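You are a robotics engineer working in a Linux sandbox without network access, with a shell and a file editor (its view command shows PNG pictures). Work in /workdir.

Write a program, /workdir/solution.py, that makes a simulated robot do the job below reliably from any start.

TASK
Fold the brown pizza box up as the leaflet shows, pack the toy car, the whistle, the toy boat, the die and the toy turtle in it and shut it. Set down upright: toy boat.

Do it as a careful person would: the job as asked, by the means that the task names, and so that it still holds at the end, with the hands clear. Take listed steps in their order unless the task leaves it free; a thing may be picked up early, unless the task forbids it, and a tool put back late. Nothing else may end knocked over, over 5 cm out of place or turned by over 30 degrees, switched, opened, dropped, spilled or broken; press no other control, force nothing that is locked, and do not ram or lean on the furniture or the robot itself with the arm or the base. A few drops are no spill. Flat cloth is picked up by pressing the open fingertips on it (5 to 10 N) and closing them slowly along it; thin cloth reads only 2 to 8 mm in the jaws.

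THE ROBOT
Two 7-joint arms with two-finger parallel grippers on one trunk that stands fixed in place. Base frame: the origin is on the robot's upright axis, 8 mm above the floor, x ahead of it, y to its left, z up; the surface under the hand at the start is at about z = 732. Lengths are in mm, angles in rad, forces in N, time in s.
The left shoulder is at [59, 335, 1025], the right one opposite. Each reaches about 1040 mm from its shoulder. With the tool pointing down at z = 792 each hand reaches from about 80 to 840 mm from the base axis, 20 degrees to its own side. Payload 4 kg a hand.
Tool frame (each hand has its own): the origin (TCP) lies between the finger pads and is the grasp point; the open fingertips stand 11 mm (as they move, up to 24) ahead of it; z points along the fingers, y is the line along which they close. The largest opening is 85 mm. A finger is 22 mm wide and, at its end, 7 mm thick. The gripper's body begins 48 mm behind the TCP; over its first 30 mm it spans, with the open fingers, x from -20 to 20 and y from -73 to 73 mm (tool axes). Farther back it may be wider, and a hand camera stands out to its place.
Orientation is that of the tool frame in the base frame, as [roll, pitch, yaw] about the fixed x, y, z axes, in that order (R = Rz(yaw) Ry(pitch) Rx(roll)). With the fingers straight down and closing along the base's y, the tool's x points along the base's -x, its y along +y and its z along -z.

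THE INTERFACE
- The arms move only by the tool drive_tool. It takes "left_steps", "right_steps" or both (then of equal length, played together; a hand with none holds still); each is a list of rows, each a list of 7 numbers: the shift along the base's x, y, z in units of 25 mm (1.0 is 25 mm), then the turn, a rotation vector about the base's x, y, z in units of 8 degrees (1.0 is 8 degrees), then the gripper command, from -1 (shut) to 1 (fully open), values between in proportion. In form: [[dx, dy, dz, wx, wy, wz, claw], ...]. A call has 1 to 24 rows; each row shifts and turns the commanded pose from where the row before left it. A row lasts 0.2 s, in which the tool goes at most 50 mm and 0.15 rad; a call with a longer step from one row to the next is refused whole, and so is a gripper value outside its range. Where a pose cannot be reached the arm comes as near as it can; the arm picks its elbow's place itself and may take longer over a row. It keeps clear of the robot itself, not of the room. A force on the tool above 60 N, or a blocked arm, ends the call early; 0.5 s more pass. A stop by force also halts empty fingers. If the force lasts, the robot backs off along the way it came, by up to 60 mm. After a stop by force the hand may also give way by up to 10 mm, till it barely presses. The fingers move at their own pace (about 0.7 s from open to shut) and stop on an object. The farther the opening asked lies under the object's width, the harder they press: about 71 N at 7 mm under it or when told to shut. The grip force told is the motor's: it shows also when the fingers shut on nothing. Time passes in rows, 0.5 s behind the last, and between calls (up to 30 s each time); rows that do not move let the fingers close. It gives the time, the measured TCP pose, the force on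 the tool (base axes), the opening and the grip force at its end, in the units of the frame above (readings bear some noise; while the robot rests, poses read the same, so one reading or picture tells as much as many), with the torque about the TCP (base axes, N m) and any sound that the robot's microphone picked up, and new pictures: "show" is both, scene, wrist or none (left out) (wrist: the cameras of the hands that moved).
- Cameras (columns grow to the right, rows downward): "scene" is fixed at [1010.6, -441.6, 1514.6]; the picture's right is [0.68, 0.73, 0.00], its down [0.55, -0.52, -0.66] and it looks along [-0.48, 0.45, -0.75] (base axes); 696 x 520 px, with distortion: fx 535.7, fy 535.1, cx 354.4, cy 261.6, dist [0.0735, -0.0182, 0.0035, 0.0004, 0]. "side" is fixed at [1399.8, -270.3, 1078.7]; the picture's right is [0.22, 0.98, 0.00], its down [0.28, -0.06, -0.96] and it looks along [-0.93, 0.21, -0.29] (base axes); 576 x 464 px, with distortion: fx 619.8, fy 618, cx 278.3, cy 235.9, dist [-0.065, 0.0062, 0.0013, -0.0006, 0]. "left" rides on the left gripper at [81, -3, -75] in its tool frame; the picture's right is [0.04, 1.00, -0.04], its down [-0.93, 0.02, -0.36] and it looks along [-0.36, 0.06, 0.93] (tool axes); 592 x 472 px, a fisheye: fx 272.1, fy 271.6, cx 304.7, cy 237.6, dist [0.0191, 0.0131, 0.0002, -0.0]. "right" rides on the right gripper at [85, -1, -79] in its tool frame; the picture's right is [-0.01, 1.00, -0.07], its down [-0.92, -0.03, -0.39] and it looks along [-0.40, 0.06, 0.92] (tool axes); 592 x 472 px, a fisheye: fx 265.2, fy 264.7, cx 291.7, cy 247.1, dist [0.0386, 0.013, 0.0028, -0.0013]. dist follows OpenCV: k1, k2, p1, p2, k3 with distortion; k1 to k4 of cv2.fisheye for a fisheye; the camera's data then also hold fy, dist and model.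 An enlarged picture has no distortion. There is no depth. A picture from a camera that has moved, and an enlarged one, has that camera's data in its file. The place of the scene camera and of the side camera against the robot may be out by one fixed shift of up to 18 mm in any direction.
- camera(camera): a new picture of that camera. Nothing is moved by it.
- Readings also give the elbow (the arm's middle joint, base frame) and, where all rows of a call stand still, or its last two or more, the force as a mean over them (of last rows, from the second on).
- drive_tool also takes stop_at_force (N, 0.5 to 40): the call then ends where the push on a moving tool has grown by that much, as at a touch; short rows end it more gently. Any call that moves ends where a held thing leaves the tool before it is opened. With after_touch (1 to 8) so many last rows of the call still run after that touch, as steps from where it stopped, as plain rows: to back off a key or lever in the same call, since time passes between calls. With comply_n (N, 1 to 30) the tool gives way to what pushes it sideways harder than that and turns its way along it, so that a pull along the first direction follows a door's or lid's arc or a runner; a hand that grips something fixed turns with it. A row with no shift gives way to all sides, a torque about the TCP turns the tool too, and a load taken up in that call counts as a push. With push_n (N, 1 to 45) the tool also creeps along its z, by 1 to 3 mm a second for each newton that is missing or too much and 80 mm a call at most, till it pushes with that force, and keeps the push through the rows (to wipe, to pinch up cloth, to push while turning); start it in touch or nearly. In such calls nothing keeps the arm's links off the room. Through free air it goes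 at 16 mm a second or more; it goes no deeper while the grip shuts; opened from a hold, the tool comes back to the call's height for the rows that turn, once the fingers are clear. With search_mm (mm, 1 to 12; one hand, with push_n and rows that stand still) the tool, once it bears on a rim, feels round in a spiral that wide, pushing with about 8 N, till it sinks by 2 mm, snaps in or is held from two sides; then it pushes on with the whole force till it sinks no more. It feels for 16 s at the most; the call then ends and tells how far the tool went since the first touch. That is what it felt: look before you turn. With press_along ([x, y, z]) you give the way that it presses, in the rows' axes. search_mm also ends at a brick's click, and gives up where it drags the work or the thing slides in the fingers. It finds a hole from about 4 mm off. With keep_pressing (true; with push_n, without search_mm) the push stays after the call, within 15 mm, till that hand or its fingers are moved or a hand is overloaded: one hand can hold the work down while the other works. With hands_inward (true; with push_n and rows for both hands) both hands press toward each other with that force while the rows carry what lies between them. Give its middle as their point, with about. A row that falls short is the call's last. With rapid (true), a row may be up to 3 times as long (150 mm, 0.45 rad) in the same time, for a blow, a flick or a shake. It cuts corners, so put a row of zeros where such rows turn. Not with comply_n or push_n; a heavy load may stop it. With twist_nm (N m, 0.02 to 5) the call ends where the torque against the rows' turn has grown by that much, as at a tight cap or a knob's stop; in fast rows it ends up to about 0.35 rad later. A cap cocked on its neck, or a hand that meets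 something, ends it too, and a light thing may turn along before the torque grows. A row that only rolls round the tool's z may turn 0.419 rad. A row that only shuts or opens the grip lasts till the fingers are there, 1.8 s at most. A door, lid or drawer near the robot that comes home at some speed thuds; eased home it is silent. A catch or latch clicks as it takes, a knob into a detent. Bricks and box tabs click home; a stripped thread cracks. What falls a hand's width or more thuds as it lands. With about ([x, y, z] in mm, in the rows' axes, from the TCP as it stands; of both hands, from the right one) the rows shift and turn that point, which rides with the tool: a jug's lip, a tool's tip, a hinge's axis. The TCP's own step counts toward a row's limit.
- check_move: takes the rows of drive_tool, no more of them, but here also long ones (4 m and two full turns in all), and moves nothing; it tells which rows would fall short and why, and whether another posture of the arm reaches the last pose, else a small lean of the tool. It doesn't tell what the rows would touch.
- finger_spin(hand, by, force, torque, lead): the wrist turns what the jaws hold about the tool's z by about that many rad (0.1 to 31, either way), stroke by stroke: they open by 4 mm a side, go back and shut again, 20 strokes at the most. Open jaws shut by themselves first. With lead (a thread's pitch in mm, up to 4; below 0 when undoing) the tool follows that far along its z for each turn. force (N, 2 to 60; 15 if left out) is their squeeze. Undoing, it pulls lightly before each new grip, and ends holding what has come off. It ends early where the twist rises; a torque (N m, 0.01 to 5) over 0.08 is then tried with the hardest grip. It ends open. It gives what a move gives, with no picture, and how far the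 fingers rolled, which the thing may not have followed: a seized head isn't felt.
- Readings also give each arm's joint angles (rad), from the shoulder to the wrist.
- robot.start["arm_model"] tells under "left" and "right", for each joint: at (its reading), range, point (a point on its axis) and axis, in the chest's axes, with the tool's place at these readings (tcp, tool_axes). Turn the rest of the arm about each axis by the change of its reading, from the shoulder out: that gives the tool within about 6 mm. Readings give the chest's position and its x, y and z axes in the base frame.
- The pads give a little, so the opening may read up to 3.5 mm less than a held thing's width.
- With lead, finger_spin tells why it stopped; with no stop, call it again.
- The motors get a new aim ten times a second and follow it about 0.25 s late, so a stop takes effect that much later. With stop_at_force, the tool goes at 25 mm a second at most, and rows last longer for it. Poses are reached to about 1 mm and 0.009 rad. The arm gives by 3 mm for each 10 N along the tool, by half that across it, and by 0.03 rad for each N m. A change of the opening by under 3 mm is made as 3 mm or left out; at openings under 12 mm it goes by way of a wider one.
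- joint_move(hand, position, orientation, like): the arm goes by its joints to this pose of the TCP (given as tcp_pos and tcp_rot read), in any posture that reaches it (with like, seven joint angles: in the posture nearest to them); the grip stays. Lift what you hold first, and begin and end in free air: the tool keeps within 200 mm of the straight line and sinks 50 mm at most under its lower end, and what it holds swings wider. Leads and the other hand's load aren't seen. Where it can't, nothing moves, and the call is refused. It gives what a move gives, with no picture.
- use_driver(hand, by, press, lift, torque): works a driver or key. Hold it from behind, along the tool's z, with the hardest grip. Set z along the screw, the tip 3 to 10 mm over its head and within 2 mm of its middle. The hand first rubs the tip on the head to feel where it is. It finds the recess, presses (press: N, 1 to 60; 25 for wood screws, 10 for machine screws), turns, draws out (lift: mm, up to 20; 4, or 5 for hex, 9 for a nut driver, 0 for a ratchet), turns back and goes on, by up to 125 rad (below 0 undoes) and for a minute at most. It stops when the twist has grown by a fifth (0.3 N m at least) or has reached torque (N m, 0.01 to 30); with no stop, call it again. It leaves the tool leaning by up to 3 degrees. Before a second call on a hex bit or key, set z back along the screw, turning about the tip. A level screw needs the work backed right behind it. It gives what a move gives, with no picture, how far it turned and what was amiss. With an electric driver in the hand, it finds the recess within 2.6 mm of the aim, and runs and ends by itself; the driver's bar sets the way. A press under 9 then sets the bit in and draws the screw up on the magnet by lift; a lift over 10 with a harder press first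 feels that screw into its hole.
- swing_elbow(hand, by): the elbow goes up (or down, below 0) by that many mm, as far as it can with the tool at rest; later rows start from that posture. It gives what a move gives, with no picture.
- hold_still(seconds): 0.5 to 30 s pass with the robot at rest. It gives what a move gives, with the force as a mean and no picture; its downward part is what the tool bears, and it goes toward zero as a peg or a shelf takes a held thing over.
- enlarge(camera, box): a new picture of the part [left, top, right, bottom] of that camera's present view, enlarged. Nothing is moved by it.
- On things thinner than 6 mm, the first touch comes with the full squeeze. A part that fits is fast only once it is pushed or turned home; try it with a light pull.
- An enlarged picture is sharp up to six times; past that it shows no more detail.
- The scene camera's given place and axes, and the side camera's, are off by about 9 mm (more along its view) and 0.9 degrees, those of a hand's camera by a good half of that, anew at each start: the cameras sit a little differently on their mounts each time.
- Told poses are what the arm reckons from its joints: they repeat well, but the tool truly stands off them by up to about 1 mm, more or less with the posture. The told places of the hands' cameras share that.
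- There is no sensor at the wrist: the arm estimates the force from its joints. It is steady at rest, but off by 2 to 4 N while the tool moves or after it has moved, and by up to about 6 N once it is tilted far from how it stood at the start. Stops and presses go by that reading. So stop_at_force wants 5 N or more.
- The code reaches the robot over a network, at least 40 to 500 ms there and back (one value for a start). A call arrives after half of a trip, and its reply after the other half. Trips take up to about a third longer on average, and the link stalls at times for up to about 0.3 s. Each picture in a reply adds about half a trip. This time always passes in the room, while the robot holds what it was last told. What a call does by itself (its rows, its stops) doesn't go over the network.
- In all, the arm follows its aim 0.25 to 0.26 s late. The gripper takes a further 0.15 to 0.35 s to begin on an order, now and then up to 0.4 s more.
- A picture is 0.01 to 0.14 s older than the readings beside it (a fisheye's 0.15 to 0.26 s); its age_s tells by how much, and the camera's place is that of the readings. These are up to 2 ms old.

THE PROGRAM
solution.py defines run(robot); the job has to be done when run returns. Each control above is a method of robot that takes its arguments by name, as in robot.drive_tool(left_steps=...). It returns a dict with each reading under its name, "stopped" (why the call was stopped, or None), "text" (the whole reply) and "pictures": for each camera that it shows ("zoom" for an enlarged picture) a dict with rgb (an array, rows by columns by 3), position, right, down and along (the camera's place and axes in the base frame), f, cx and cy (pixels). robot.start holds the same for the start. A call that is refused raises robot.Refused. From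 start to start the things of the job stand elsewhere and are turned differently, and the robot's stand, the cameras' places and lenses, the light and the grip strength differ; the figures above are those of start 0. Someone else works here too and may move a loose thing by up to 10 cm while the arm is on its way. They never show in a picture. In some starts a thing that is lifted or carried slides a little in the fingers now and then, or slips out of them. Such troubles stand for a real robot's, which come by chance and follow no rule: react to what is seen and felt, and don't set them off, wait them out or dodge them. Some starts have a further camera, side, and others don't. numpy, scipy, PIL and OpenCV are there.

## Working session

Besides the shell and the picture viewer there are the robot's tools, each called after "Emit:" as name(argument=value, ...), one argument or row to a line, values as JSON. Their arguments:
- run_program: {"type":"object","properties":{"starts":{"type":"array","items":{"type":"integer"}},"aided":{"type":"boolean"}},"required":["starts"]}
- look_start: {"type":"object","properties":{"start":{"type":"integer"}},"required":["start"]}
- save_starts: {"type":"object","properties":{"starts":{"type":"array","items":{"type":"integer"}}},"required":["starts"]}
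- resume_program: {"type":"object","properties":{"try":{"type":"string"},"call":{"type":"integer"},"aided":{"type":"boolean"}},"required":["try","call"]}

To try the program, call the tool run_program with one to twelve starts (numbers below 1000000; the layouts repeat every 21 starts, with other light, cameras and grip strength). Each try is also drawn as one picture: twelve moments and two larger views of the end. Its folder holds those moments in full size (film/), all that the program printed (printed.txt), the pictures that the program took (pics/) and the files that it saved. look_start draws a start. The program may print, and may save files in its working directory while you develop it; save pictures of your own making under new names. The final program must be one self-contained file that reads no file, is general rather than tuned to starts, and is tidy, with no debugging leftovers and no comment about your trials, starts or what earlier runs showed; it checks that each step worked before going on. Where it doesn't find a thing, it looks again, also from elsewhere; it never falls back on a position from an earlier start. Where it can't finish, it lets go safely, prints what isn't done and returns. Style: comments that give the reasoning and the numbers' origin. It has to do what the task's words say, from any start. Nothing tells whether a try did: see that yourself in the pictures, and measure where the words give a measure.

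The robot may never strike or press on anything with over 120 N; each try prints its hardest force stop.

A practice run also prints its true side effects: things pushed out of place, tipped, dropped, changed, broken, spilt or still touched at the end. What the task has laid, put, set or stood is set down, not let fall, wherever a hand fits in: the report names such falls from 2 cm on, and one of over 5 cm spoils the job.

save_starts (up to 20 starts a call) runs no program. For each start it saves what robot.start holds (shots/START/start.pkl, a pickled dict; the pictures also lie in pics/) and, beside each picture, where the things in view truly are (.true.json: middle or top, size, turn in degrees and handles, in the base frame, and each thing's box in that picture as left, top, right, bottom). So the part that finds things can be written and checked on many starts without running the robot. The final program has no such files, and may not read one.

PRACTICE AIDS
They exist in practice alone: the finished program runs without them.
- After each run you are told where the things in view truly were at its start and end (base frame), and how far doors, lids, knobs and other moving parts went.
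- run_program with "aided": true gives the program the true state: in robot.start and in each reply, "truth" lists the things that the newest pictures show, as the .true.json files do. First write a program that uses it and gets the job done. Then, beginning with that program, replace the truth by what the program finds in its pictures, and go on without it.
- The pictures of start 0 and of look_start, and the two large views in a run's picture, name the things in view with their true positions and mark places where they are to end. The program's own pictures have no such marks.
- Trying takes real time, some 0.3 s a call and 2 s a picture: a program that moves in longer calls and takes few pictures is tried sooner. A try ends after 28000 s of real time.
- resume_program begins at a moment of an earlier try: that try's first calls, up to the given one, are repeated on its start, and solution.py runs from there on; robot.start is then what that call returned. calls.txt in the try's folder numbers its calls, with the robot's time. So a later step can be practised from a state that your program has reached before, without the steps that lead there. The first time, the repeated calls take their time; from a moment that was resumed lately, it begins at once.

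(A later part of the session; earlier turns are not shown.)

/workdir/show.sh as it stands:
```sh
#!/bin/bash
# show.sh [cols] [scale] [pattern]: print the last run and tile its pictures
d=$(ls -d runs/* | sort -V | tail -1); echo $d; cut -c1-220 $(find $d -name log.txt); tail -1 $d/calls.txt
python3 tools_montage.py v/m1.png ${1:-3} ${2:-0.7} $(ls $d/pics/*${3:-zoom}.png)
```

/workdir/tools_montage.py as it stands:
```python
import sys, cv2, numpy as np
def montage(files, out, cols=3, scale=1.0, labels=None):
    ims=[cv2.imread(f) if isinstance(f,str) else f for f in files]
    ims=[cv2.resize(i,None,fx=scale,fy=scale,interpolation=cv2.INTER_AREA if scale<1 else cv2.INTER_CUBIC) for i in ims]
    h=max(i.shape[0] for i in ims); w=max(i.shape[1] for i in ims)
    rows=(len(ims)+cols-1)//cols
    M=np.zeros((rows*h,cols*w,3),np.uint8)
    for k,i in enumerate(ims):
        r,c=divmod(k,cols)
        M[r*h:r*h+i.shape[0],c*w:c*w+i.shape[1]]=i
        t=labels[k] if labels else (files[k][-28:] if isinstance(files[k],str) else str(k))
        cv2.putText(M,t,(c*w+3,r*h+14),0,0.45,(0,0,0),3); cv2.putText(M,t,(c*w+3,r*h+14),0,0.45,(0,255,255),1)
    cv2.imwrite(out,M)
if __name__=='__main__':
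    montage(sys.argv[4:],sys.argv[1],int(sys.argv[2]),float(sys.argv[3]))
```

Emit:
resume_program(
  try="013_start4",
  call=50,
  aided=true,
)

```text
start 4: the program ran to its end; ended at 181 s after 35 calls; force stops 0; side effects: toy box left side is still touched; toy box inner is still touched; picture: runs/014_start4/film.png
truly, at the start (base frame, mm): brown pizza box middle [497.0, -71.0, 739.0], turned -97.0 degrees; toy car middle [589.0, 90.0, 748.0], turned 165.0 degrees; brown pizza box inside top [499.0, -72.0, 740.0], turned -97.0 degrees; whistle middle [313.0, 39.0, 746.0], turned -73.0 degrees; toy boat middle [353.0, 104.0, 752.0], turned -30.0 degrees; die middle [763.0, 38.0, 749.0], turned 178.0 degrees; toy turtle middle [698.0, 61.0, 747.0], turned -39.0 degrees; box leaflet middle [565.0, 253.0, 870.0], turned -1.0 degrees; folded orange t-shirt middle [442.0, 486.0, 768.0], turned 90.0 degrees; brown pizza box right front ear middle [382.0, -160.0, 739.0], turned to -0.0 degrees (shut 90.0, open 0.0); brown pizza box right side middle [485.0, -173.0, 739.0], turned to 0.0 degrees (shut 90.0, open 0.0); folded orange t-shirt middle [432.0, 482.0, 747.0], turned 88.0 degrees; brown pizza box front wall middle [396.0, -59.0, 739.0], turned to -0.0 degrees (shut 90.0, open 0.0); orange t-shirt middle [699.0, 497.0, 759.0], its own corners (two of the hem, then the upper outer ends) [[749.0, 520.0, 740.0], [695.0, 491.0, 739.0], [667.0, 560.0, 738.0], [741.0, 382.0, 739.0]], the middle of its top edge [653.0, 463.0, 739.0], 22% lying open; brown pizza box wall top middle [372.0, -57.0, 739.0], turned to 0.0 degrees (shut 90.0, open 0.0); brown pizza box inner wall middle [349.0, -54.0, 739.0], turned to 0.0 degrees (shut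 90.0, open 0.0)
truly, at the end (base frame, mm): brown pizza box middle [498.0, -70.0, 739.0], turned -97.0 degrees; toy car middle [589.0, 90.0, 748.0], turned 165.0 degrees; brown pizza box inside top [500.0, -71.0, 740.0], turned -97.0 degrees; whistle middle [313.0, 39.0, 746.0], turned -73.0 degrees; toy boat middle [353.0, 104.0, 752.0], turned -30.0 degrees; die middle [763.0, 38.0, 749.0], turned 178.0 degrees; toy turtle middle [698.0, 61.0, 747.0], turned -39.0 degrees; brown pizza box left side middle [508.0, 11.0, 759.0], turned to 89.8 degrees (shut 90.0, open 0.0); brown pizza box inner wall middle [435.0, -63.0, 796.0], turned to 3.7 degrees (shut 90.0, open 0.0); brown pizza box right front ear middle [418.0, -126.0, 766.0], turned to 100.2 degrees (shut 90.0, open 0.0); brown pizza box wall top middle [417.0, -61.0, 782.0], turned to 53.2 degrees (shut 90.0, open 0.0); brown pizza box left front ear middle [427.0, -6.0, 759.0], turned to 89.3 degrees (shut 90.0, open 0.0); brown pizza box front wall middle [416.0, -61.0, 759.0], turned to 85.8 degrees (shut 90.0, open 0.0); brown pizza box right side middle [488.0, -158.0, 758.0], turned to 70.2 degrees (shut 90.0, open 0.0); brown pizza box left back ear middle [591.0, -21.0, 759.0], turned to 70.5 degrees (shut 90.0, open 0.0); brown pizza box back wall middle [600.0, -82.0, 739.0], turned to -0.1 degrees (shut 90.0, open 0.0)
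truly, parts that move: brown pizza box right front ear turns from 90 (shut) to 0 (open) degrees: -0 at the start, -2.7 to 159.3 on the way, 100.2 at the end; brown pizza box right side turns from 90 (shut) to 0 (open) degrees: 0 at the start, 0 to 136.3 on the way, 70.2 at the end; brown pizza box front wall turns from 90 (shut) to 0 (open) degrees: -0 at the start, -0 to 91.1 on the way, 85.8 at the end; brown pizza box wall top turns from 90 (shut) to 0 (open) degrees: 0 at the start, 0 to 72.6 on the way, 53.2 at the end; brown pizza box inner wall turns from 90 (shut) to 0 (open) degrees: 0 at the start, 0 to 13.5 on the way, 3.7 at the end; brown pizza box right back ear turns from 90 (shut) to 0 (open) degrees: 0 at the start, -2.7 to 135.7 on the way, 68 at the end; brown pizza box back wall turns from 90 (shut) to 0 (open) degrees: -0 at the start, -0.2 to 1.7 on the way, -0.1 at the end; brown pizza box left front ear turns from 90 (shut) to 0 (open) degrees: -0 at the start, -4.4 to 150.4 on the way, 89.3 at the end
```

```bash
cd /workdir; ./show.sh 4 0.7 2>/dev/null 
```

```text
runs/014_start4
grip l [-81.6 -28.5  11.8] err [-0.1  1.5 -0.2] F [ 0.2 -1.4 -0.3] box[498.0, -71.0, 739.0] -97.0 t0 ls=90 lfe=76 lbe=70 rfe=80 rs=65
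2.8
pitched l [-81.7 -24.9  46.9] err [-0.1  1.  -0.2] F [-2.6 -1.4 -2.8] box[499.0, -71.0, 765.0] -98.0 t7 ls=86 lfe=76 rfe=80 lbe=70 rs=65 bw=2
snap box[499.0, -71.0, 765.0] -98.0 t7 ls=86 lfe=76 rfe=80 lbe=70 rs=65 bw=2
under r [  67.6 -142.     7.1] err [ 0.6 -0.   0.1] F [ 0.7 -0.4  0.1] box[499.0, -71.0, 765.0] -98.0 t7 ls=86 lfe=76 rfe=80 lbe=70 rs=65 bw=2
down r [  68.1 -142.     5.1] err [ 1.1  0.  -1.9] F [ 4.7 -1.4 -4.6] box[498.0, -72.0, 749.0] -97.0 t5 ls=90 lfe=76 rfe=80 wt=5 fw=10 lbe=70 rs=65 bw=2
snap box[498.0, -72.0, 749.0] -97.0 t5 ls=90 lfe=76 rfe=80 wt=5 fw=10 lbe=70 rs=65 bw=2
up r [ 67.1 -90.4  29.5] err [ 0.1 -1.6  0.3] F [ 3.  -3.5  0.7] box[502.0, -70.0, 741.0] -95.0 t1 rfe=87 ls=91 lfe=89 wt=1 fw=85 rs=65 lbe=70
snap box[502.0, -70.0, 741.0] -95.0 t1 rfe=88 ls=91 lfe=89 wt=1 fw=86 rs=65 lbe=70
rest r [ 109.6 -150.1   89.6] err [-0.4 -0.1 -0.4] F [ 0.5 -0.8  0.8] box[498.0, -70.0, 739.0] -97.0 t0 ls=90 lfe=87 fw=49 wt=1 lbe=70 rfe=80 rs=65
upright r [  44.7 -112.8   69.4] err [-0.3 -0.8 -0.6] F [-1.4 -2.7  0. ] box[499.0, -71.0, 741.0] -96.0 t1 ls=90 lfe=90 iw=3 wt=4 rfe=90 fw=90 lbe=70 rs=65 bw=1
30 r [ 44.9 -94.7  68.7] err [-0.1 -1.2 -0.1] F [-0.7 -2.9  0.1] box[501.0, -70.0, 740.0] -96.0 t1 ls=90 iw=10 lfe=94 wt=13 rfe=95 fw=91 lbe=70 rs=66 bw=1
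60 r [ 44.3 -79.9  60.1] err [-0.7 -0.   1.3] F [ 0.1 -2.8  4.4] box[501.0, -70.0, 739.0] -96.0 t0 ls=90 iw=13 lfe=98 wt=28 rfe=101 fw=91 rs=66 lbe=70
90 r [ 44.1 -69.4  47.6] err [-0.9  2.6  3.1] F [0.  0.  5.4] box[500.0, -70.0, 739.0] -96.0 t0 ls=90 rfe=107 iw=12 wt=42 lfe=90 fw=91 rs=66 lbe=70
snap box[500.0, -70.0, 739.0] -96.0 t0 ls=90 rfe=107 iw=12 wt=42 lfe=90 fw=91 rs=66 lbe=70
snap box[500.0, -70.0, 739.0] -96.0 t0 ls=90 rfe=107 iw=12 wt=42 lfe=90 fw=91 rs=66 lbe=70
(-49, 36) r [ 43.6 -68.5  39.3] err [-1.4  2.5  3.3] F [0.5 0.4 4.1] box[500.0, -70.0, 739.0] -96.0 t0 ls=90 rfe=107 iw=11 wt=44 fw=91 lfe=90 rs=67 lbe=70
(-50, 29) r [ 42.9 -67.2  35.3] err [-2.1  0.8  6.3] F [ 1.2 -3.8 11.6] box[500.0, -70.0, 739.0] -96.0 t0 ls=90 rfe=107 iw=12 wt=48 fw=89 lfe=90 rs=67 lbe=70
(-57, 20) r [ 42.6 -70.   32.3] err [-2.4  0.5 12.3] F [ 3.  -6.7 25.2] box[500.0, -70.0, 739.0] -96.0 t0 ls=90 rfe=107 iw=12 wt=51 fw=88 lfe=89 rs=68 lbe=70
(-65, 14) r [ 42.9 -71.7  26.2] err [-2.1  2.8 12.2] F [ 1.9 -1.5 20.8] box[500.0, -70.0, 739.0] -96.0 t0 ls=90 rfe=108 wt=60 iw=13 fw=84 lfe=89 rs=69 lbe=70
(-71, 12) r [ 42.7 -72.4  23.1] err [-2.3  5.1 11.1] F [ 1.9  2.1 18.7] box[500.0, -70.0, 739.0] -96.0 t0 rfe=110 ls=90 wt=65 iw=14 fw=82 lfe=89 rs=70 lbe=70
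snap box[500.0, -70.0, 739.0] -96.0 t0 rfe=110 ls=90 wt=65 iw=14 fw=82 lfe=89 rs=70 lbe=70
pinch r [ 42.7 -74.1  22.3] err [-2.3  3.9 10.3] F [ 2.2  1.1 17.6] box[499.0, -70.0, 739.0] -96.0 t0 rfe=110 ls=90 wt=68 iw=13 fw=81 lfe=89 rs=71 lbe=70
41.2
open r [ 42.7 -74.2  18.8] err [-2.3  3.8  6.8] F [ 0.8  2.9 11.1] box[499.0, -70.0, 739.0] -96.0 t0 rfe=114 ls=90 wt=73 iw=12 fw=80 lfe=89 rs=73 lbe=70
   ! stopped in row 3 (right hand): the held thing left the tool; the commanded pose is now the measured one
snap box[498.0, -70.0, 739.0] -97.0 t0 ls=90 iw=4 rfe=99 wt=53 lfe=89 fw=85 rs=70 lbe=70
85 181.3 s enlarge
```

View /workdir/v/m1.png

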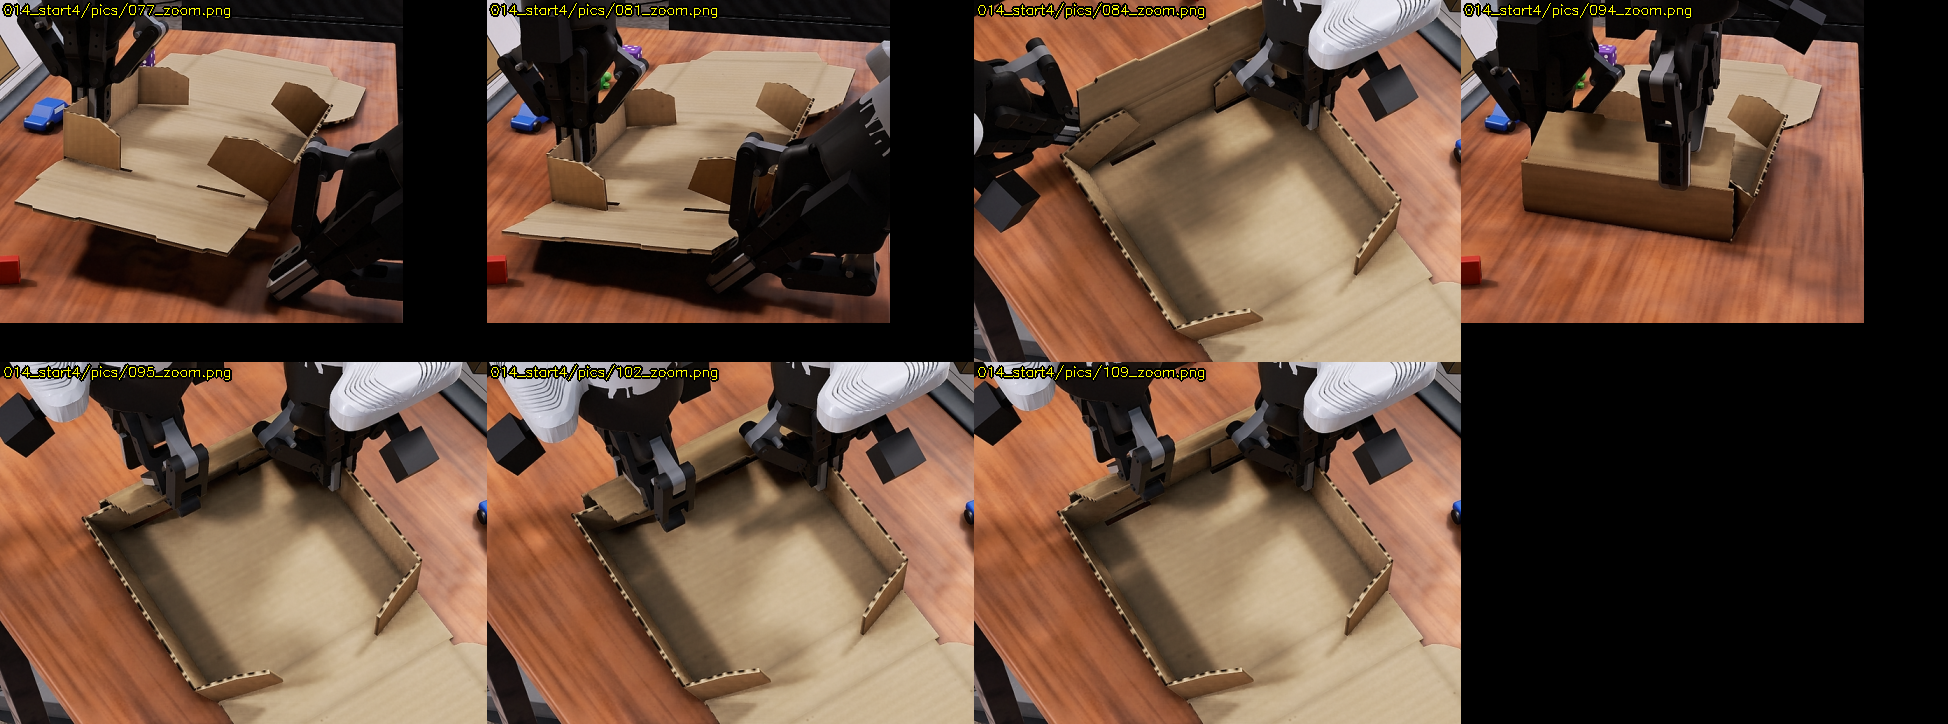

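```bash
cd /workdir && cat dev/lib1.py && cat dev/steps1.py && cat show.sh && ls
```

```text
import numpy as np, json, pickle, cv2
from scipy.spatial.transform import Rotation as Rot
def rpy(r): return Rot.from_euler('xyz', r).as_matrix()
def unit(v): v=np.asarray(v,float); return v/np.linalg.norm(v)
def rot(axis,deg): return Rot.from_rotvec(unit(axis)*np.radians(deg)).as_matrix()
def V(*a): return np.array(a,float)
X,Y,Z=np.eye(3)
DOWN=np.diag([-1.,1,-1])
HANDS=('left','right')
np.set_printoptions(precision=1,suppress=True,linewidth=200)
def tiplen(w): return 24.1-56.9+np.sqrt(57.15**2-(w/2-5.3)**2)
def split(R):
    z=R[:,2]; ax=np.cross(-Z,z); s=np.linalg.norm(ax)
    t=ax/s*np.arctan2(s,-z[2]) if s>1e-9 else np.zeros(3)
    Q=Rot.from_rotvec(-t).as_matrix()@R@DOWN.T
    psi=np.degrees(np.arctan2(Q[1,0],Q[0,0]))
    return t,(psi-30)%360-330
def join(t,psi): return Rot.from_rotvec(t).as_matrix()@rot(Z,psi)@DOWN
def orient(cam,lean=None,deg=0):
    """camera toward horizontal dir cam; hand's body leaned toward horizontal dir lean"""
    psi=np.degrees(np.arctan2(-cam[1],-cam[0]))
    R=rot(Z,psi)@DOWN
    return rot(np.cross(Z,lean),deg)@R if deg else R
class Arms:
    def __init__(s, robot):
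        s.r=robot; s.last=robot.start
        s.p={h:s.pos(h) for h in HANDS}; s.R={h:s.rot(h) for h in HANDS}
        s.g={h:min(85.,max(0,s.last[h+'_opening'])) for h in HANDS}
    def pos(s,h): return np.array(s.last[h+'_tcp_pos'],float)
    def rot(s,h): return rpy(s.last[h+'_tcp_rot'])
    def tip(s,h): return s.pos(h)+s.rot(h)[:,2]*tiplen(s.last[h+'_opening'])
    def ctip(s,h): return s.p[h]+s.R[h][:,2]*tiplen(s.g[h])
    def force(s,h): return np.array(s.last.get(h+'_mean force',s.last[h+'_contact_force']),float)
    def path(s,h,way,step=40,turn=0.14):
        t0,R0,g0=s.ctip(h),s.R[h],s.g[h]; out=[]
        for t1,R1,g1 in way:
            t1=t0 if t1 is None else np.asarray(t1,float); R1=R0 if R1 is None else R1; g1=g0 if g1 is None else g1
            (a0,y0),(a1,y1)=split(R0),split(R1)
            ang=np.hypot(np.linalg.norm(a1-a0),np.radians(y1-y0))*1.05+0.3*np.linalg.norm(np.cross(a0,a1))
            n=int(max(1,np.ceil(np.linalg.norm(t1-t0)/step-1e-6),np.ceil(ang/turn)))
            for k in range(1,n+1):
                u=k/n; R=join(a0+(a1-a0)*u,y0+(y1-y0)*u); g=g0+(g1-g0)*u
                out.append((t0+(t1-t0)*u-R[:,2]*tiplen(g),R,g))
            t0,R0,g0=t1,R1,g1
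        return out
    def play(s,paths,**kw):
        n=max(len(p) for p in paths.values())
        paths={h:p+[p[-1]]*(n-len(p)) for h,p in paths.items()}
        for i in range(0,n,24):
            args={}
            for h,P in paths.items():
                rows=[]
                for p,R,g in P[i:i+24]:
                    rows.append([float(x) for x in (*((p-s.p[h])/25),*(Rot.from_matrix(R@s.R[h].T).as_rotvec()/np.radians(8)),np.clip(g/42.5-1,-1,1))])
                    s.p[h],s.R[h],s.g[h]=p,R,g
                args[h+'_steps']=rows
            s.last=s.r.drive_tool(**args,**kw)
            extra=[l for l in s.last['text'].split('\n') if not l.startswith(('left_','right_','chest','clock','left joints','right joints','truth','stops so far'))]
            if extra: print('   !',' | '.join(extra)[:260])
            short='out of reach' in s.last['text']
            if s.last['stopped'] or short or 'push_n' in kw:
                for h in paths:
                    s.p[h]=s.pos(h)
                    if short: s.R[h]=s.rot(h)
                if s.last['stopped'] or short: return False
        return True
    def go(s,h,t=None,R=None,g=None,step=40,turn=0.14,**kw): return s.play({h:s.path(h,[(t,R,g)],step,turn)},**kw)
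    def via(s,h,way,step=40,turn=0.14,**kw): return s.play({h:s.path(h,way,step,turn)},**kw)
    def sync(s,h): s.p[h]=s.pos(h); s.R[h]=s.rot(h)
    def wait(s,t=0.5): s.last=s.r.hold_still(seconds=t)
class Frame:
    def __init__(s,o,yaw): s.o=np.array(o,float); s.yaw=yaw; s.R=rot(Z,yaw); s.X,s.Y=s.R[:,0],s.R[:,1]
    def __call__(s,*p): return s.o+s.R@np.array(p,float).ravel()
    def inv(s,p): return s.R.T@(np.asarray(p)-s.o)
def truth(r): 
    t=r.get('truth') or []
    if isinstance(t,dict): t=t['things']
    return {x['name'].replace('brown pizza box ',''):x for x in t}
def tbox(r):
    b=truth(r)['brown pizza box']; return Frame([*b['centre'][:2],b['foot_top_z'][0]],b['yaw'])
def angles(r):
    T=truth(r); b=T.get('brown pizza box')
    return (f"box{b['centre']} {b['yaw']} t{b['tilt']} " if b else '')+' '.join(f"{''.join(w[0] for w in n.split())}={t['now']:.0f}" for n,t in T.items() if 'now' in t and abs(t['now'])>0.6)
def project(c,P):
    P=np.asarray(P,float).reshape(-1,3)-c['position']
    q=np.stack([P@c['right'],P@c['down'],P@c['along']],1); m=c.get('model')
    if m=='fisheye':
        r=np.hypot(q[:,0],q[:,1])+1e-9; th=np.arctan2(r,q[:,2]); k=c['dist']
        d=th*(1+k[0]*th**2+k[1]*th**4+k[2]*th**6+k[3]*th**8); x,y=q[:,0]/r*d,q[:,1]/r*d
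    else:
        x,y=q[:,0]/q[:,2],q[:,1]/q[:,2]
        if m=='radial':
            k1,k2,p1,p2,k3=c['dist']; r2=x*x+y*y; f=1+k1*r2+k2*r2**2+k3*r2**3
            x,y=x*f+2*p1*x*y+p2*(r2+2*x*x),y*f+p1*(r2+2*y*y)+2*p2*x*y
    return np.stack([c['f']*x+c['cx'],c.get('fy',c['f'])*y+c['cy']],1)
CAMS={}
def snap(robot,P,size=150,cam='scene'):
    if cam not in CAMS: CAMS[cam]=robot.start['pictures'].get(cam) or robot.camera(camera=cam)['pictures'][cam]
    c=CAMS[cam]; u,v=project(c,P)[0]; r=size*c['f']/np.linalg.norm(P-c['position']); H,W=c['rgb'].shape[:2]
    return robot.enlarge(camera=cam,box=[int(max(0,u-r)),int(max(0,v-r*.75)),int(min(W,u+r)),int(min(H,v+r*.75))])
import builtins
def print(*a):
    with open('log.txt','a') as f: builtins.print(*a,file=f)
class Job:
    def __init__(s,robot):
        s.r=robot; s.A=Arms(robot); s.B=None; s.relook()
        s.hand={1:'right',-1:'left'} if s.B.X[1]<0 else {1:'left',-1:'right'}
    def relook(s):
        b=tbox(s.A.last); b.o[2]=s.B.o[2] if s.B else b.o[2]; s.B=b
    def rep(s,t,h='right'):
        A,B=s.A,s.B
        print(t,h[0],B.inv(A.tip(h)),'err',B.R.T@(A.tip(h)-A.ctip(h)),'F',B.R.T@A.force(h),angles(A.last))
    def snap(s,p=(0,0,20),size=170,cam='scene'): 
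        r=snap(s.r,s.B(*p),size,cam); print('snap',angles(r))
    def hold(s,sg,x=15,y=0,depth=16):
        A,B=s.A,s.B; h=s.hand[sg]; R=orient(sg*B.X,sg*B.X,25)
        t=A.ctip(h); t[2]=max(t[2],B.o[2]+65)
        A.via(h,[(t,None,None),(B(sg*x,y,65),R,0),(B(sg*x,y,12),None,None)])
        A.go(h,B(sg*x,y,6-depth)-X*depth*0.25,step=6)
    def ready(s,sg,x,y,z=65):
        A,B=s.A,s.B; h=s.hand[sg]; t=A.ctip(h); t[2]=max(t[2],B.o[2]+65)
        A.via(h,[(t,None,None),(B(x,y,z),orient(sg*B.X),0)])
    def side(s,sg,y=0,test=False):
        A,B=s.A,s.B; h=s.hand[sg]; w=40
        def two(xa,za,xb,zb):
            R0=orient(sg*B.X); o=sg*B.X; L=w+4
            d=(xa-xb)*o+(za-zb)*Z; ty=(d+np.sqrt(L*L-d@d)*R0[:,1])/L
            tx=unit(np.cross(ty,-Z)); R=np.stack([tx,ty,np.cross(tx,ty)],1)
            return (B(sg*(xa+xb)/2,y,(za+zb)/2)+11*tx,R,w)
        def P(th,r,n=1.5): a=np.radians(th); return B(sg*(11+81.5+r*np.cos(a)+n*np.sin(a)),y,1.5+r*np.sin(a)-n*np.cos(a))
        e=122.7; ov=13
        A.via(h,[two(e+5,8,e+11,8)]); A.via(h,[two(e+5,-2,e+11,-2),two(e-ov,-2,e-ov+6,-2)],step=4); s.rep('edge',h)
        A.via(h,[two(e-ov,7,e-ov+6,0)],step=2); s.rep('liftA',h)
        A.via(h,[two(e-ov,7,e-ov,0),two(e-ov+6,7,e-ov,0)],step=2); s.rep('toB',h)
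        A.via(h,[two(e-ov+4,13,e-ov-2,13)],step=3); s.rep('liftB',h)
        A.via(h,[two(e-ov-6,18,e-ov-6,18)],step=3); s.rep('liftB2',h)
        A.via(h,[(P(t,28),None,None) for t in (75,90,105,120,135,146)],step=6); s.rep('over',h)
        if test:
            A.wait(15); A.via(h,[(P(t,28),None,None) for t in (120,90)]+[(B(sg*125,y,25),None,None)],step=10); s.rep('held15',h)
            for k in range(2):
                A.via(h,[(P(t,28),None,None) for t in (90,120,146,146,120,90)]+[(B(sg*125,y,25),None,None)],step=10); s.rep('again',h)
        else:
            A.via(h,[(P(t,28),None,None) for t in (120,90)]+[(B(sg*125,y,25),None,None)],step=10); s.rep('back',h)
    def ear(s,sg,e,top=150):
        A,B=s.A,s.B; h=s.hand[sg]
        def P(th,r=36):
            a=np.radians(th); d=V(-np.sin(a),np.cos(a)); n=V(np.cos(a),np.sin(a))
            q=V(85,78)+r*d+n*(1.5+11*abs(n[0])+7.5*abs(n[1]))
            return B(sg*q[0],e*q[1],12)
        A.via(h,[(B(sg*114,e*114,60),None,None),(B(sg*114,e*114,12),None,None)])
        A.via(h,[(P(t),None,None) for t in range(0,91,15)],step=12); s.rep('ear90',h)
        A.via(h,[(P(t),None,None) for t in np.linspace(105,top,4)],step=12); s.rep('eartop',h)
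        A.via(h,[(P(t),None,None) for t in (120,90,60)]+[(P(50)+Z*48,None,None)],step=20); s.rep('earback',h)
    def lift_off(s,h,z=70):
        A,B=s.A,s.B; t=A.ctip(h); t[2]=max(t[2],B.o[2]+z); A.go(h,t); A.sync(h)
    def grip_wall(s,y):
        A,B=s.A,s.B; sg=-1 if s.hand[-1]=='left' else 1; away=B.Y*np.sign(B.Y[0])
        A.go('left',B(sg*83,y,65),orient(away),36); A.go('left',B(sg*82,y,12),step=15)
        A.go('left',B(sg*81.5,y,12),g=0); s.rep('grip','left'); print(A.last['left_opening'])
    def pitch(s,y,deg):
        A,B=s.A,s.B; Q=rot(B.X,deg); c=B(0,y,0)
        A.go('left',c+Q@(A.ctip('left')-c),Q@A.R['left'],step=6,turn=0.03)
    def front_up(s):
        A,B=s.A,s.B; sg=1 if s.hand[1]=='right' else -1; h='right'; away=B.Y*np.sign(B.Y[0])
        R=orient(away,sg*B.X,45)
        A.via(h,[(B(sg*105,-142,70),R,0),(B(sg*100,-142,7),None,None)])
        s.pitch(308,-6); s.rep('pitched','left'); s.snap(cam='side')
        A.go(h,B(sg*67,-142,7),step=5); s.rep('under')
        s.pitch(308,6); s.rep('down'); s.snap(cam='side')
        def P(th,r=50): a=np.radians(th); return B(sg*67,-81.5-r*np.cos(a)-1.5*np.sin(a)-11,max(7,1.5+r*np.sin(a)-22))
        A.via(h,[(P(t),None,None) for t in range(40,97,8)],step=6); s.rep('up'); s.snap()
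        A.wait(10)
        A.via(h,[(P(t),None,None) for t in (80,60,40)]+[(P(40)+sg*B.X*40,None,None),(B(sg*110,-150,90),None,None)],step=15); s.rep('rest')
    def roll(s):
        A,B=s.A,s.B; sg=1 if s.hand[1]=='right' else -1; h='right'
        R=orient(sg*B.X); x=sg*45
        def I(y,z,g): return (B(x,y-g/2,z),R,g)
        A.via(h,[I(-165,90,44),I(-160,55,44)])
        A.via(h,[I(-110,60,44),I(-90,70,44)],step=8); s.rep('upright')
        for T in (30,60,90):
            a=np.radians(T); A.via(h,[I(-79+29*np.sin(a)-8*np.cos(a),43+29*np.cos(a)+1.5*np.sin(a),44)],step=4); s.rep(T)
        s.snap(cam='side'); s.snap()
        for y,z,g in ((-49,36,44),(-50,29,36),(-57,20,27),(-65,14,19),(-71,12,13)):
            A.via(h,[I(y,z,g)],step=2); s.rep((y,z))
        s.snap()
        A.go(h,B(x,-78,12),g=0); A.wait(1); s.rep('pinch'); print(A.last['right_opening'])
        A.go(h,g=36); A.wait(0.5); s.rep('open'); A.go(h,B(x,-78,80),step=15); s.snap()
#!/bin/bash
# show.sh [cols] [scale] [pattern]: print the last run and tile its pictures
d=$(ls -d runs/* | sort -V | tail -1); echo $d; cut -c1-220 $(find $d -name log.txt); tail -1 $d/calls.txt
python3 tools_montage.py v/m1.png ${1:-3} ${2:-0.7} $(ls $d/pics/*${3:-zoom}.png)
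dev
pics
runs
shots
show.sh
solution.py
start0
tools_montage.py
v
```

View /workdir/start0/pics/000_scene.png

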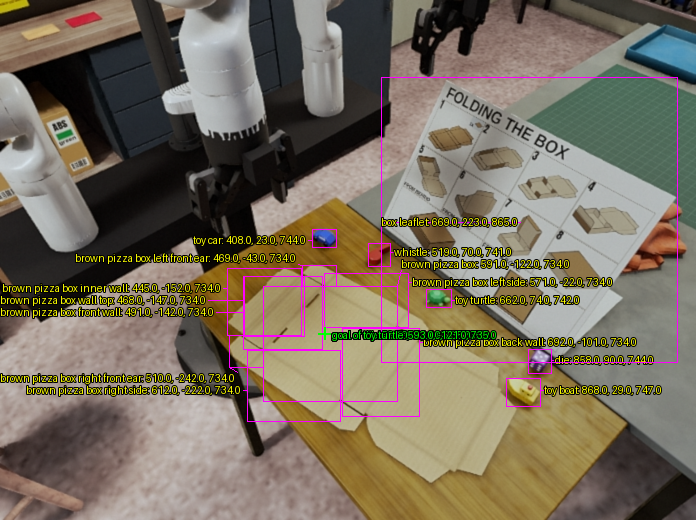

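```bash
cd /workdir && ./show.sh 3 0.7; ls runs; cat runs/014*/calls.txt | tail -30; tail -20 solution.py
```

```text
runs/014_start4
grip l [-81.6 -28.5  11.8] err [-0.1  1.5 -0.2] F [ 0.2 -1.4 -0.3] box[498.0, -71.0, 739.0] -97.0 t0 ls=90 lfe=76 lbe=70 rfe=80 rs=65
2.8
pitched l [-81.7 -24.9  46.9] err [-0.1  1.  -0.2] F [-2.6 -1.4 -2.8] box[499.0, -71.0, 765.0] -98.0 t7 ls=86 lfe=76 rfe=80 lbe=70 rs=65 bw=2
snap box[499.0, -71.0, 765.0] -98.0 t7 ls=86 lfe=76 rfe=80 lbe=70 rs=65 bw=2
under r [  67.6 -142.     7.1] err [ 0.6 -0.   0.1] F [ 0.7 -0.4  0.1] box[499.0, -71.0, 765.0] -98.0 t7 ls=86 lfe=76 rfe=80 lbe=70 rs=65 bw=2
down r [  68.1 -142.     5.1] err [ 1.1  0.  -1.9] F [ 4.7 -1.4 -4.6] box[498.0, -72.0, 749.0] -97.0 t5 ls=90 lfe=76 rfe=80 wt=5 fw=10 lbe=70 rs=65 bw=2
snap box[498.0, -72.0, 749.0] -97.0 t5 ls=90 lfe=76 rfe=80 wt=5 fw=10 lbe=70 rs=65 bw=2
up r [ 67.1 -90.4  29.5] err [ 0.1 -1.6  0.3] F [ 3.  -3.5  0.7] box[502.0, -70.0, 741.0] -95.0 t1 rfe=87 ls=91 lfe=89 wt=1 fw=85 rs=65 lbe=70
snap box[502.0, -70.0, 741.0] -95.0 t1 rfe=88 ls=91 lfe=89 wt=1 fw=86 rs=65 lbe=70
rest r [ 109.6 -150.1   89.6] err [-0.4 -0.1 -0.4] F [ 0.5 -0.8  0.8] box[498.0, -70.0, 739.0] -97.0 t0 ls=90 lfe=87 fw=49 wt=1 lbe=70 rfe=80 rs=65
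upright r [  44.7 -112.8   69.4] err [-0.3 -0.8 -0.6] F [-1.4 -2.7  0. ] box[499.0, -71.0, 741.0] -96.0 t1 ls=90 lfe=90 iw=3 wt=4 rfe=90 fw=90 lbe=70 rs=65 bw=1
30 r [ 44.9 -94.7  68.7] err [-0.1 -1.2 -0.1] F [-0.7 -2.9  0.1] box[501.0, -70.0, 740.0] -96.0 t1 ls=90 iw=10 lfe=94 wt=13 rfe=95 fw=91 lbe=70 rs=66 bw=1
60 r [ 44.3 -79.9  60.1] err [-0.7 -0.   1.3] F [ 0.1 -2.8  4.4] box[501.0, -70.0, 739.0] -96.0 t0 ls=90 iw=13 lfe=98 wt=28 rfe=101 fw=91 rs=66 lbe=70
90 r [ 44.1 -69.4  47.6] err [-0.9  2.6  3.1] F [0.  0.  5.4] box[500.0, -70.0, 739.0] -96.0 t0 ls=90 rfe=107 iw=12 wt=42 lfe=90 fw=91 rs=66 lbe=70
snap box[500.0, -70.0, 739.0] -96.0 t0 ls=90 rfe=107 iw=12 wt=42 lfe=90 fw=91 rs=66 lbe=70
snap box[500.0, -70.0, 739.0] -96.0 t0 ls=90 rfe=107 iw=12 wt=42 lfe=90 fw=91 rs=66 lbe=70
(-49, 36) r [ 43.6 -68.5  39.3] err [-1.4  2.5  3.3] F [0.5 0.4 4.1] box[500.0, -70.0, 739.0] -96.0 t0 ls=90 rfe=107 iw=11 wt=44 fw=91 lfe=90 rs=67 lbe=70
(-50, 29) r [ 42.9 -67.2  35.3] err [-2.1  0.8  6.3] F [ 1.2 -3.8 11.6] box[500.0, -70.0, 739.0] -96.0 t0 ls=90 rfe=107 iw=12 wt=48 fw=89 lfe=90 rs=67 lbe=70
(-57, 20) r [ 42.6 -70.   32.3] err [-2.4  0.5 12.3] F [ 3.  -6.7 25.2] box[500.0, -70.0, 739.0] -96.0 t0 ls=90 rfe=107 iw=12 wt=51 fw=88 lfe=89 rs=68 lbe=70
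(-65, 14) r [ 42.9 -71.7  26.2] err [-2.1  2.8 12.2] F [ 1.9 -1.5 20.8] box[500.0, -70.0, 739.0] -96.0 t0 ls=90 rfe=108 wt=60 iw=13 fw=84 lfe=89 rs=69 lbe=70
(-71, 12) r [ 42.7 -72.4  23.1] err [-2.3  5.1 11.1] F [ 1.9  2.1 18.7] box[500.0, -70.0, 739.0] -96.0 t0 rfe=110 ls=90 wt=65 iw=14 fw=82 lfe=89 rs=70 lbe=70
snap box[500.0, -70.0, 739.0] -96.0 t0 rfe=110 ls=90 wt=65 iw=14 fw=82 lfe=89 rs=70 lbe=70
pinch r [ 42.7 -74.1  22.3] err [-2.3  3.9 10.3] F [ 2.2  1.1 17.6] box[499.0, -70.0, 739.0] -96.0 t0 rfe=110 ls=90 wt=68 iw=13 fw=81 lfe=89 rs=71 lbe=70
41.2
open r [ 42.7 -74.2  18.8] err [-2.3  3.8  6.8] F [ 0.8  2.9 11.1] box[499.0, -70.0, 739.0] -96.0 t0 rfe=114 ls=90 wt=73 iw=12 fw=80 lfe=89 rs=73 lbe=70
   ! stopped in row 3 (right hand): the held thing left the tool; the commanded pose is now the measured one
snap box[498.0, -70.0, 739.0] -97.0 t0 ls=90 iw=4 rfe=99 wt=53 lfe=89 fw=85 rs=70 lbe=70
85 181.3 s enlarge
003_start0
004_start0
005_start4
006_start4
007_start4
008_start4
009_start4
010_start4
011_start4
012_start4
013_start4
014_start4
56 128.4 s drive_tool
57 128.5 s camera
58 128.6 s enlarge
59 130.6 s drive_tool
60 132.3 s drive_tool
61 132.4 s enlarge
62 136.2 s drive_tool
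63 136.3 s camera
64 136.3 s enlarge
65 146.9 s hold_still
66 150.3 s drive_tool
67 154.8 s drive_tool
68 157.4 s drive_tool
69 158.9 s drive_tool
70 160.5 s drive_tool
71 162.6 s drive_tool
72 162.6 s enlarge
73 162.7 s enlarge
74 164.3 s drive_tool
75 166.3 s drive_tool
76 167.9 s drive_tool
77 169.2 s drive_tool
78 170.2 s drive_tool
79 170.3 s enlarge
80 175.9 s drive_tool
81 177.4 s hold_still
82 179.2 s drive_tool
83 180.2 s hold_still
84 181.2 s drive_tool
85 181.3 s enlarge
        A.via(h,[(P(t),None,None) for t in range(40,97,8)],step=6); s.rep('up'); s.snap()
        A.wait(10)
        A.via(h,[(P(t),None,None) for t in (80,60,40)]+[(P(40)+sg*B.X*40,None,None),(B(sg*110,-150,90),None,None)],step=15); s.rep('rest')
    def roll(s):
        A,B=s.A,s.B; sg=1 if s.hand[1]=='right' else -1; h='right'
        R=orient(sg*B.X); x=sg*45
        def I(y,z,g): return (B(x,y-g/2,z),R,g)
        A.via(h,[I(-165,90,44),I(-160,55,44)])
        A.via(h,[I(-110,60,44),I(-90,70,44)],step=8); s.rep('upright')
        for T in (30,60,90):
            a=np.radians(T); A.via(h,[I(-79+29*np.sin(a)-8*np.cos(a),43+29*np.cos(a)+1.5*np.sin(a),44)],step=4); s.rep(T)
        s.snap(cam='side'); s.snap()
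        for y,z,g in ((-49,36,44),(-50,29,36),(-57,20,27),(-65,14,19),(-71,12,13)):
            A.via(h,[I(y,z,g)],step=2); s.rep((y,z))
        s.snap()
        A.go(h,B(x,-78,12),g=0); A.wait(1); s.rep('pinch'); print(A.last['right_opening'])
        A.go(h,g=36); A.wait(0.5); s.rep('open'); A.go(h,B(x,-78,80),step=15); s.snap()
def run(robot):
    J=Job(robot); A=J.A; B=J.B; B.o[2]=737
    J.lift_off('left'); J.grip_wall(-30); J.relook(); J.front_up(); J.relook(); J.roll()
```

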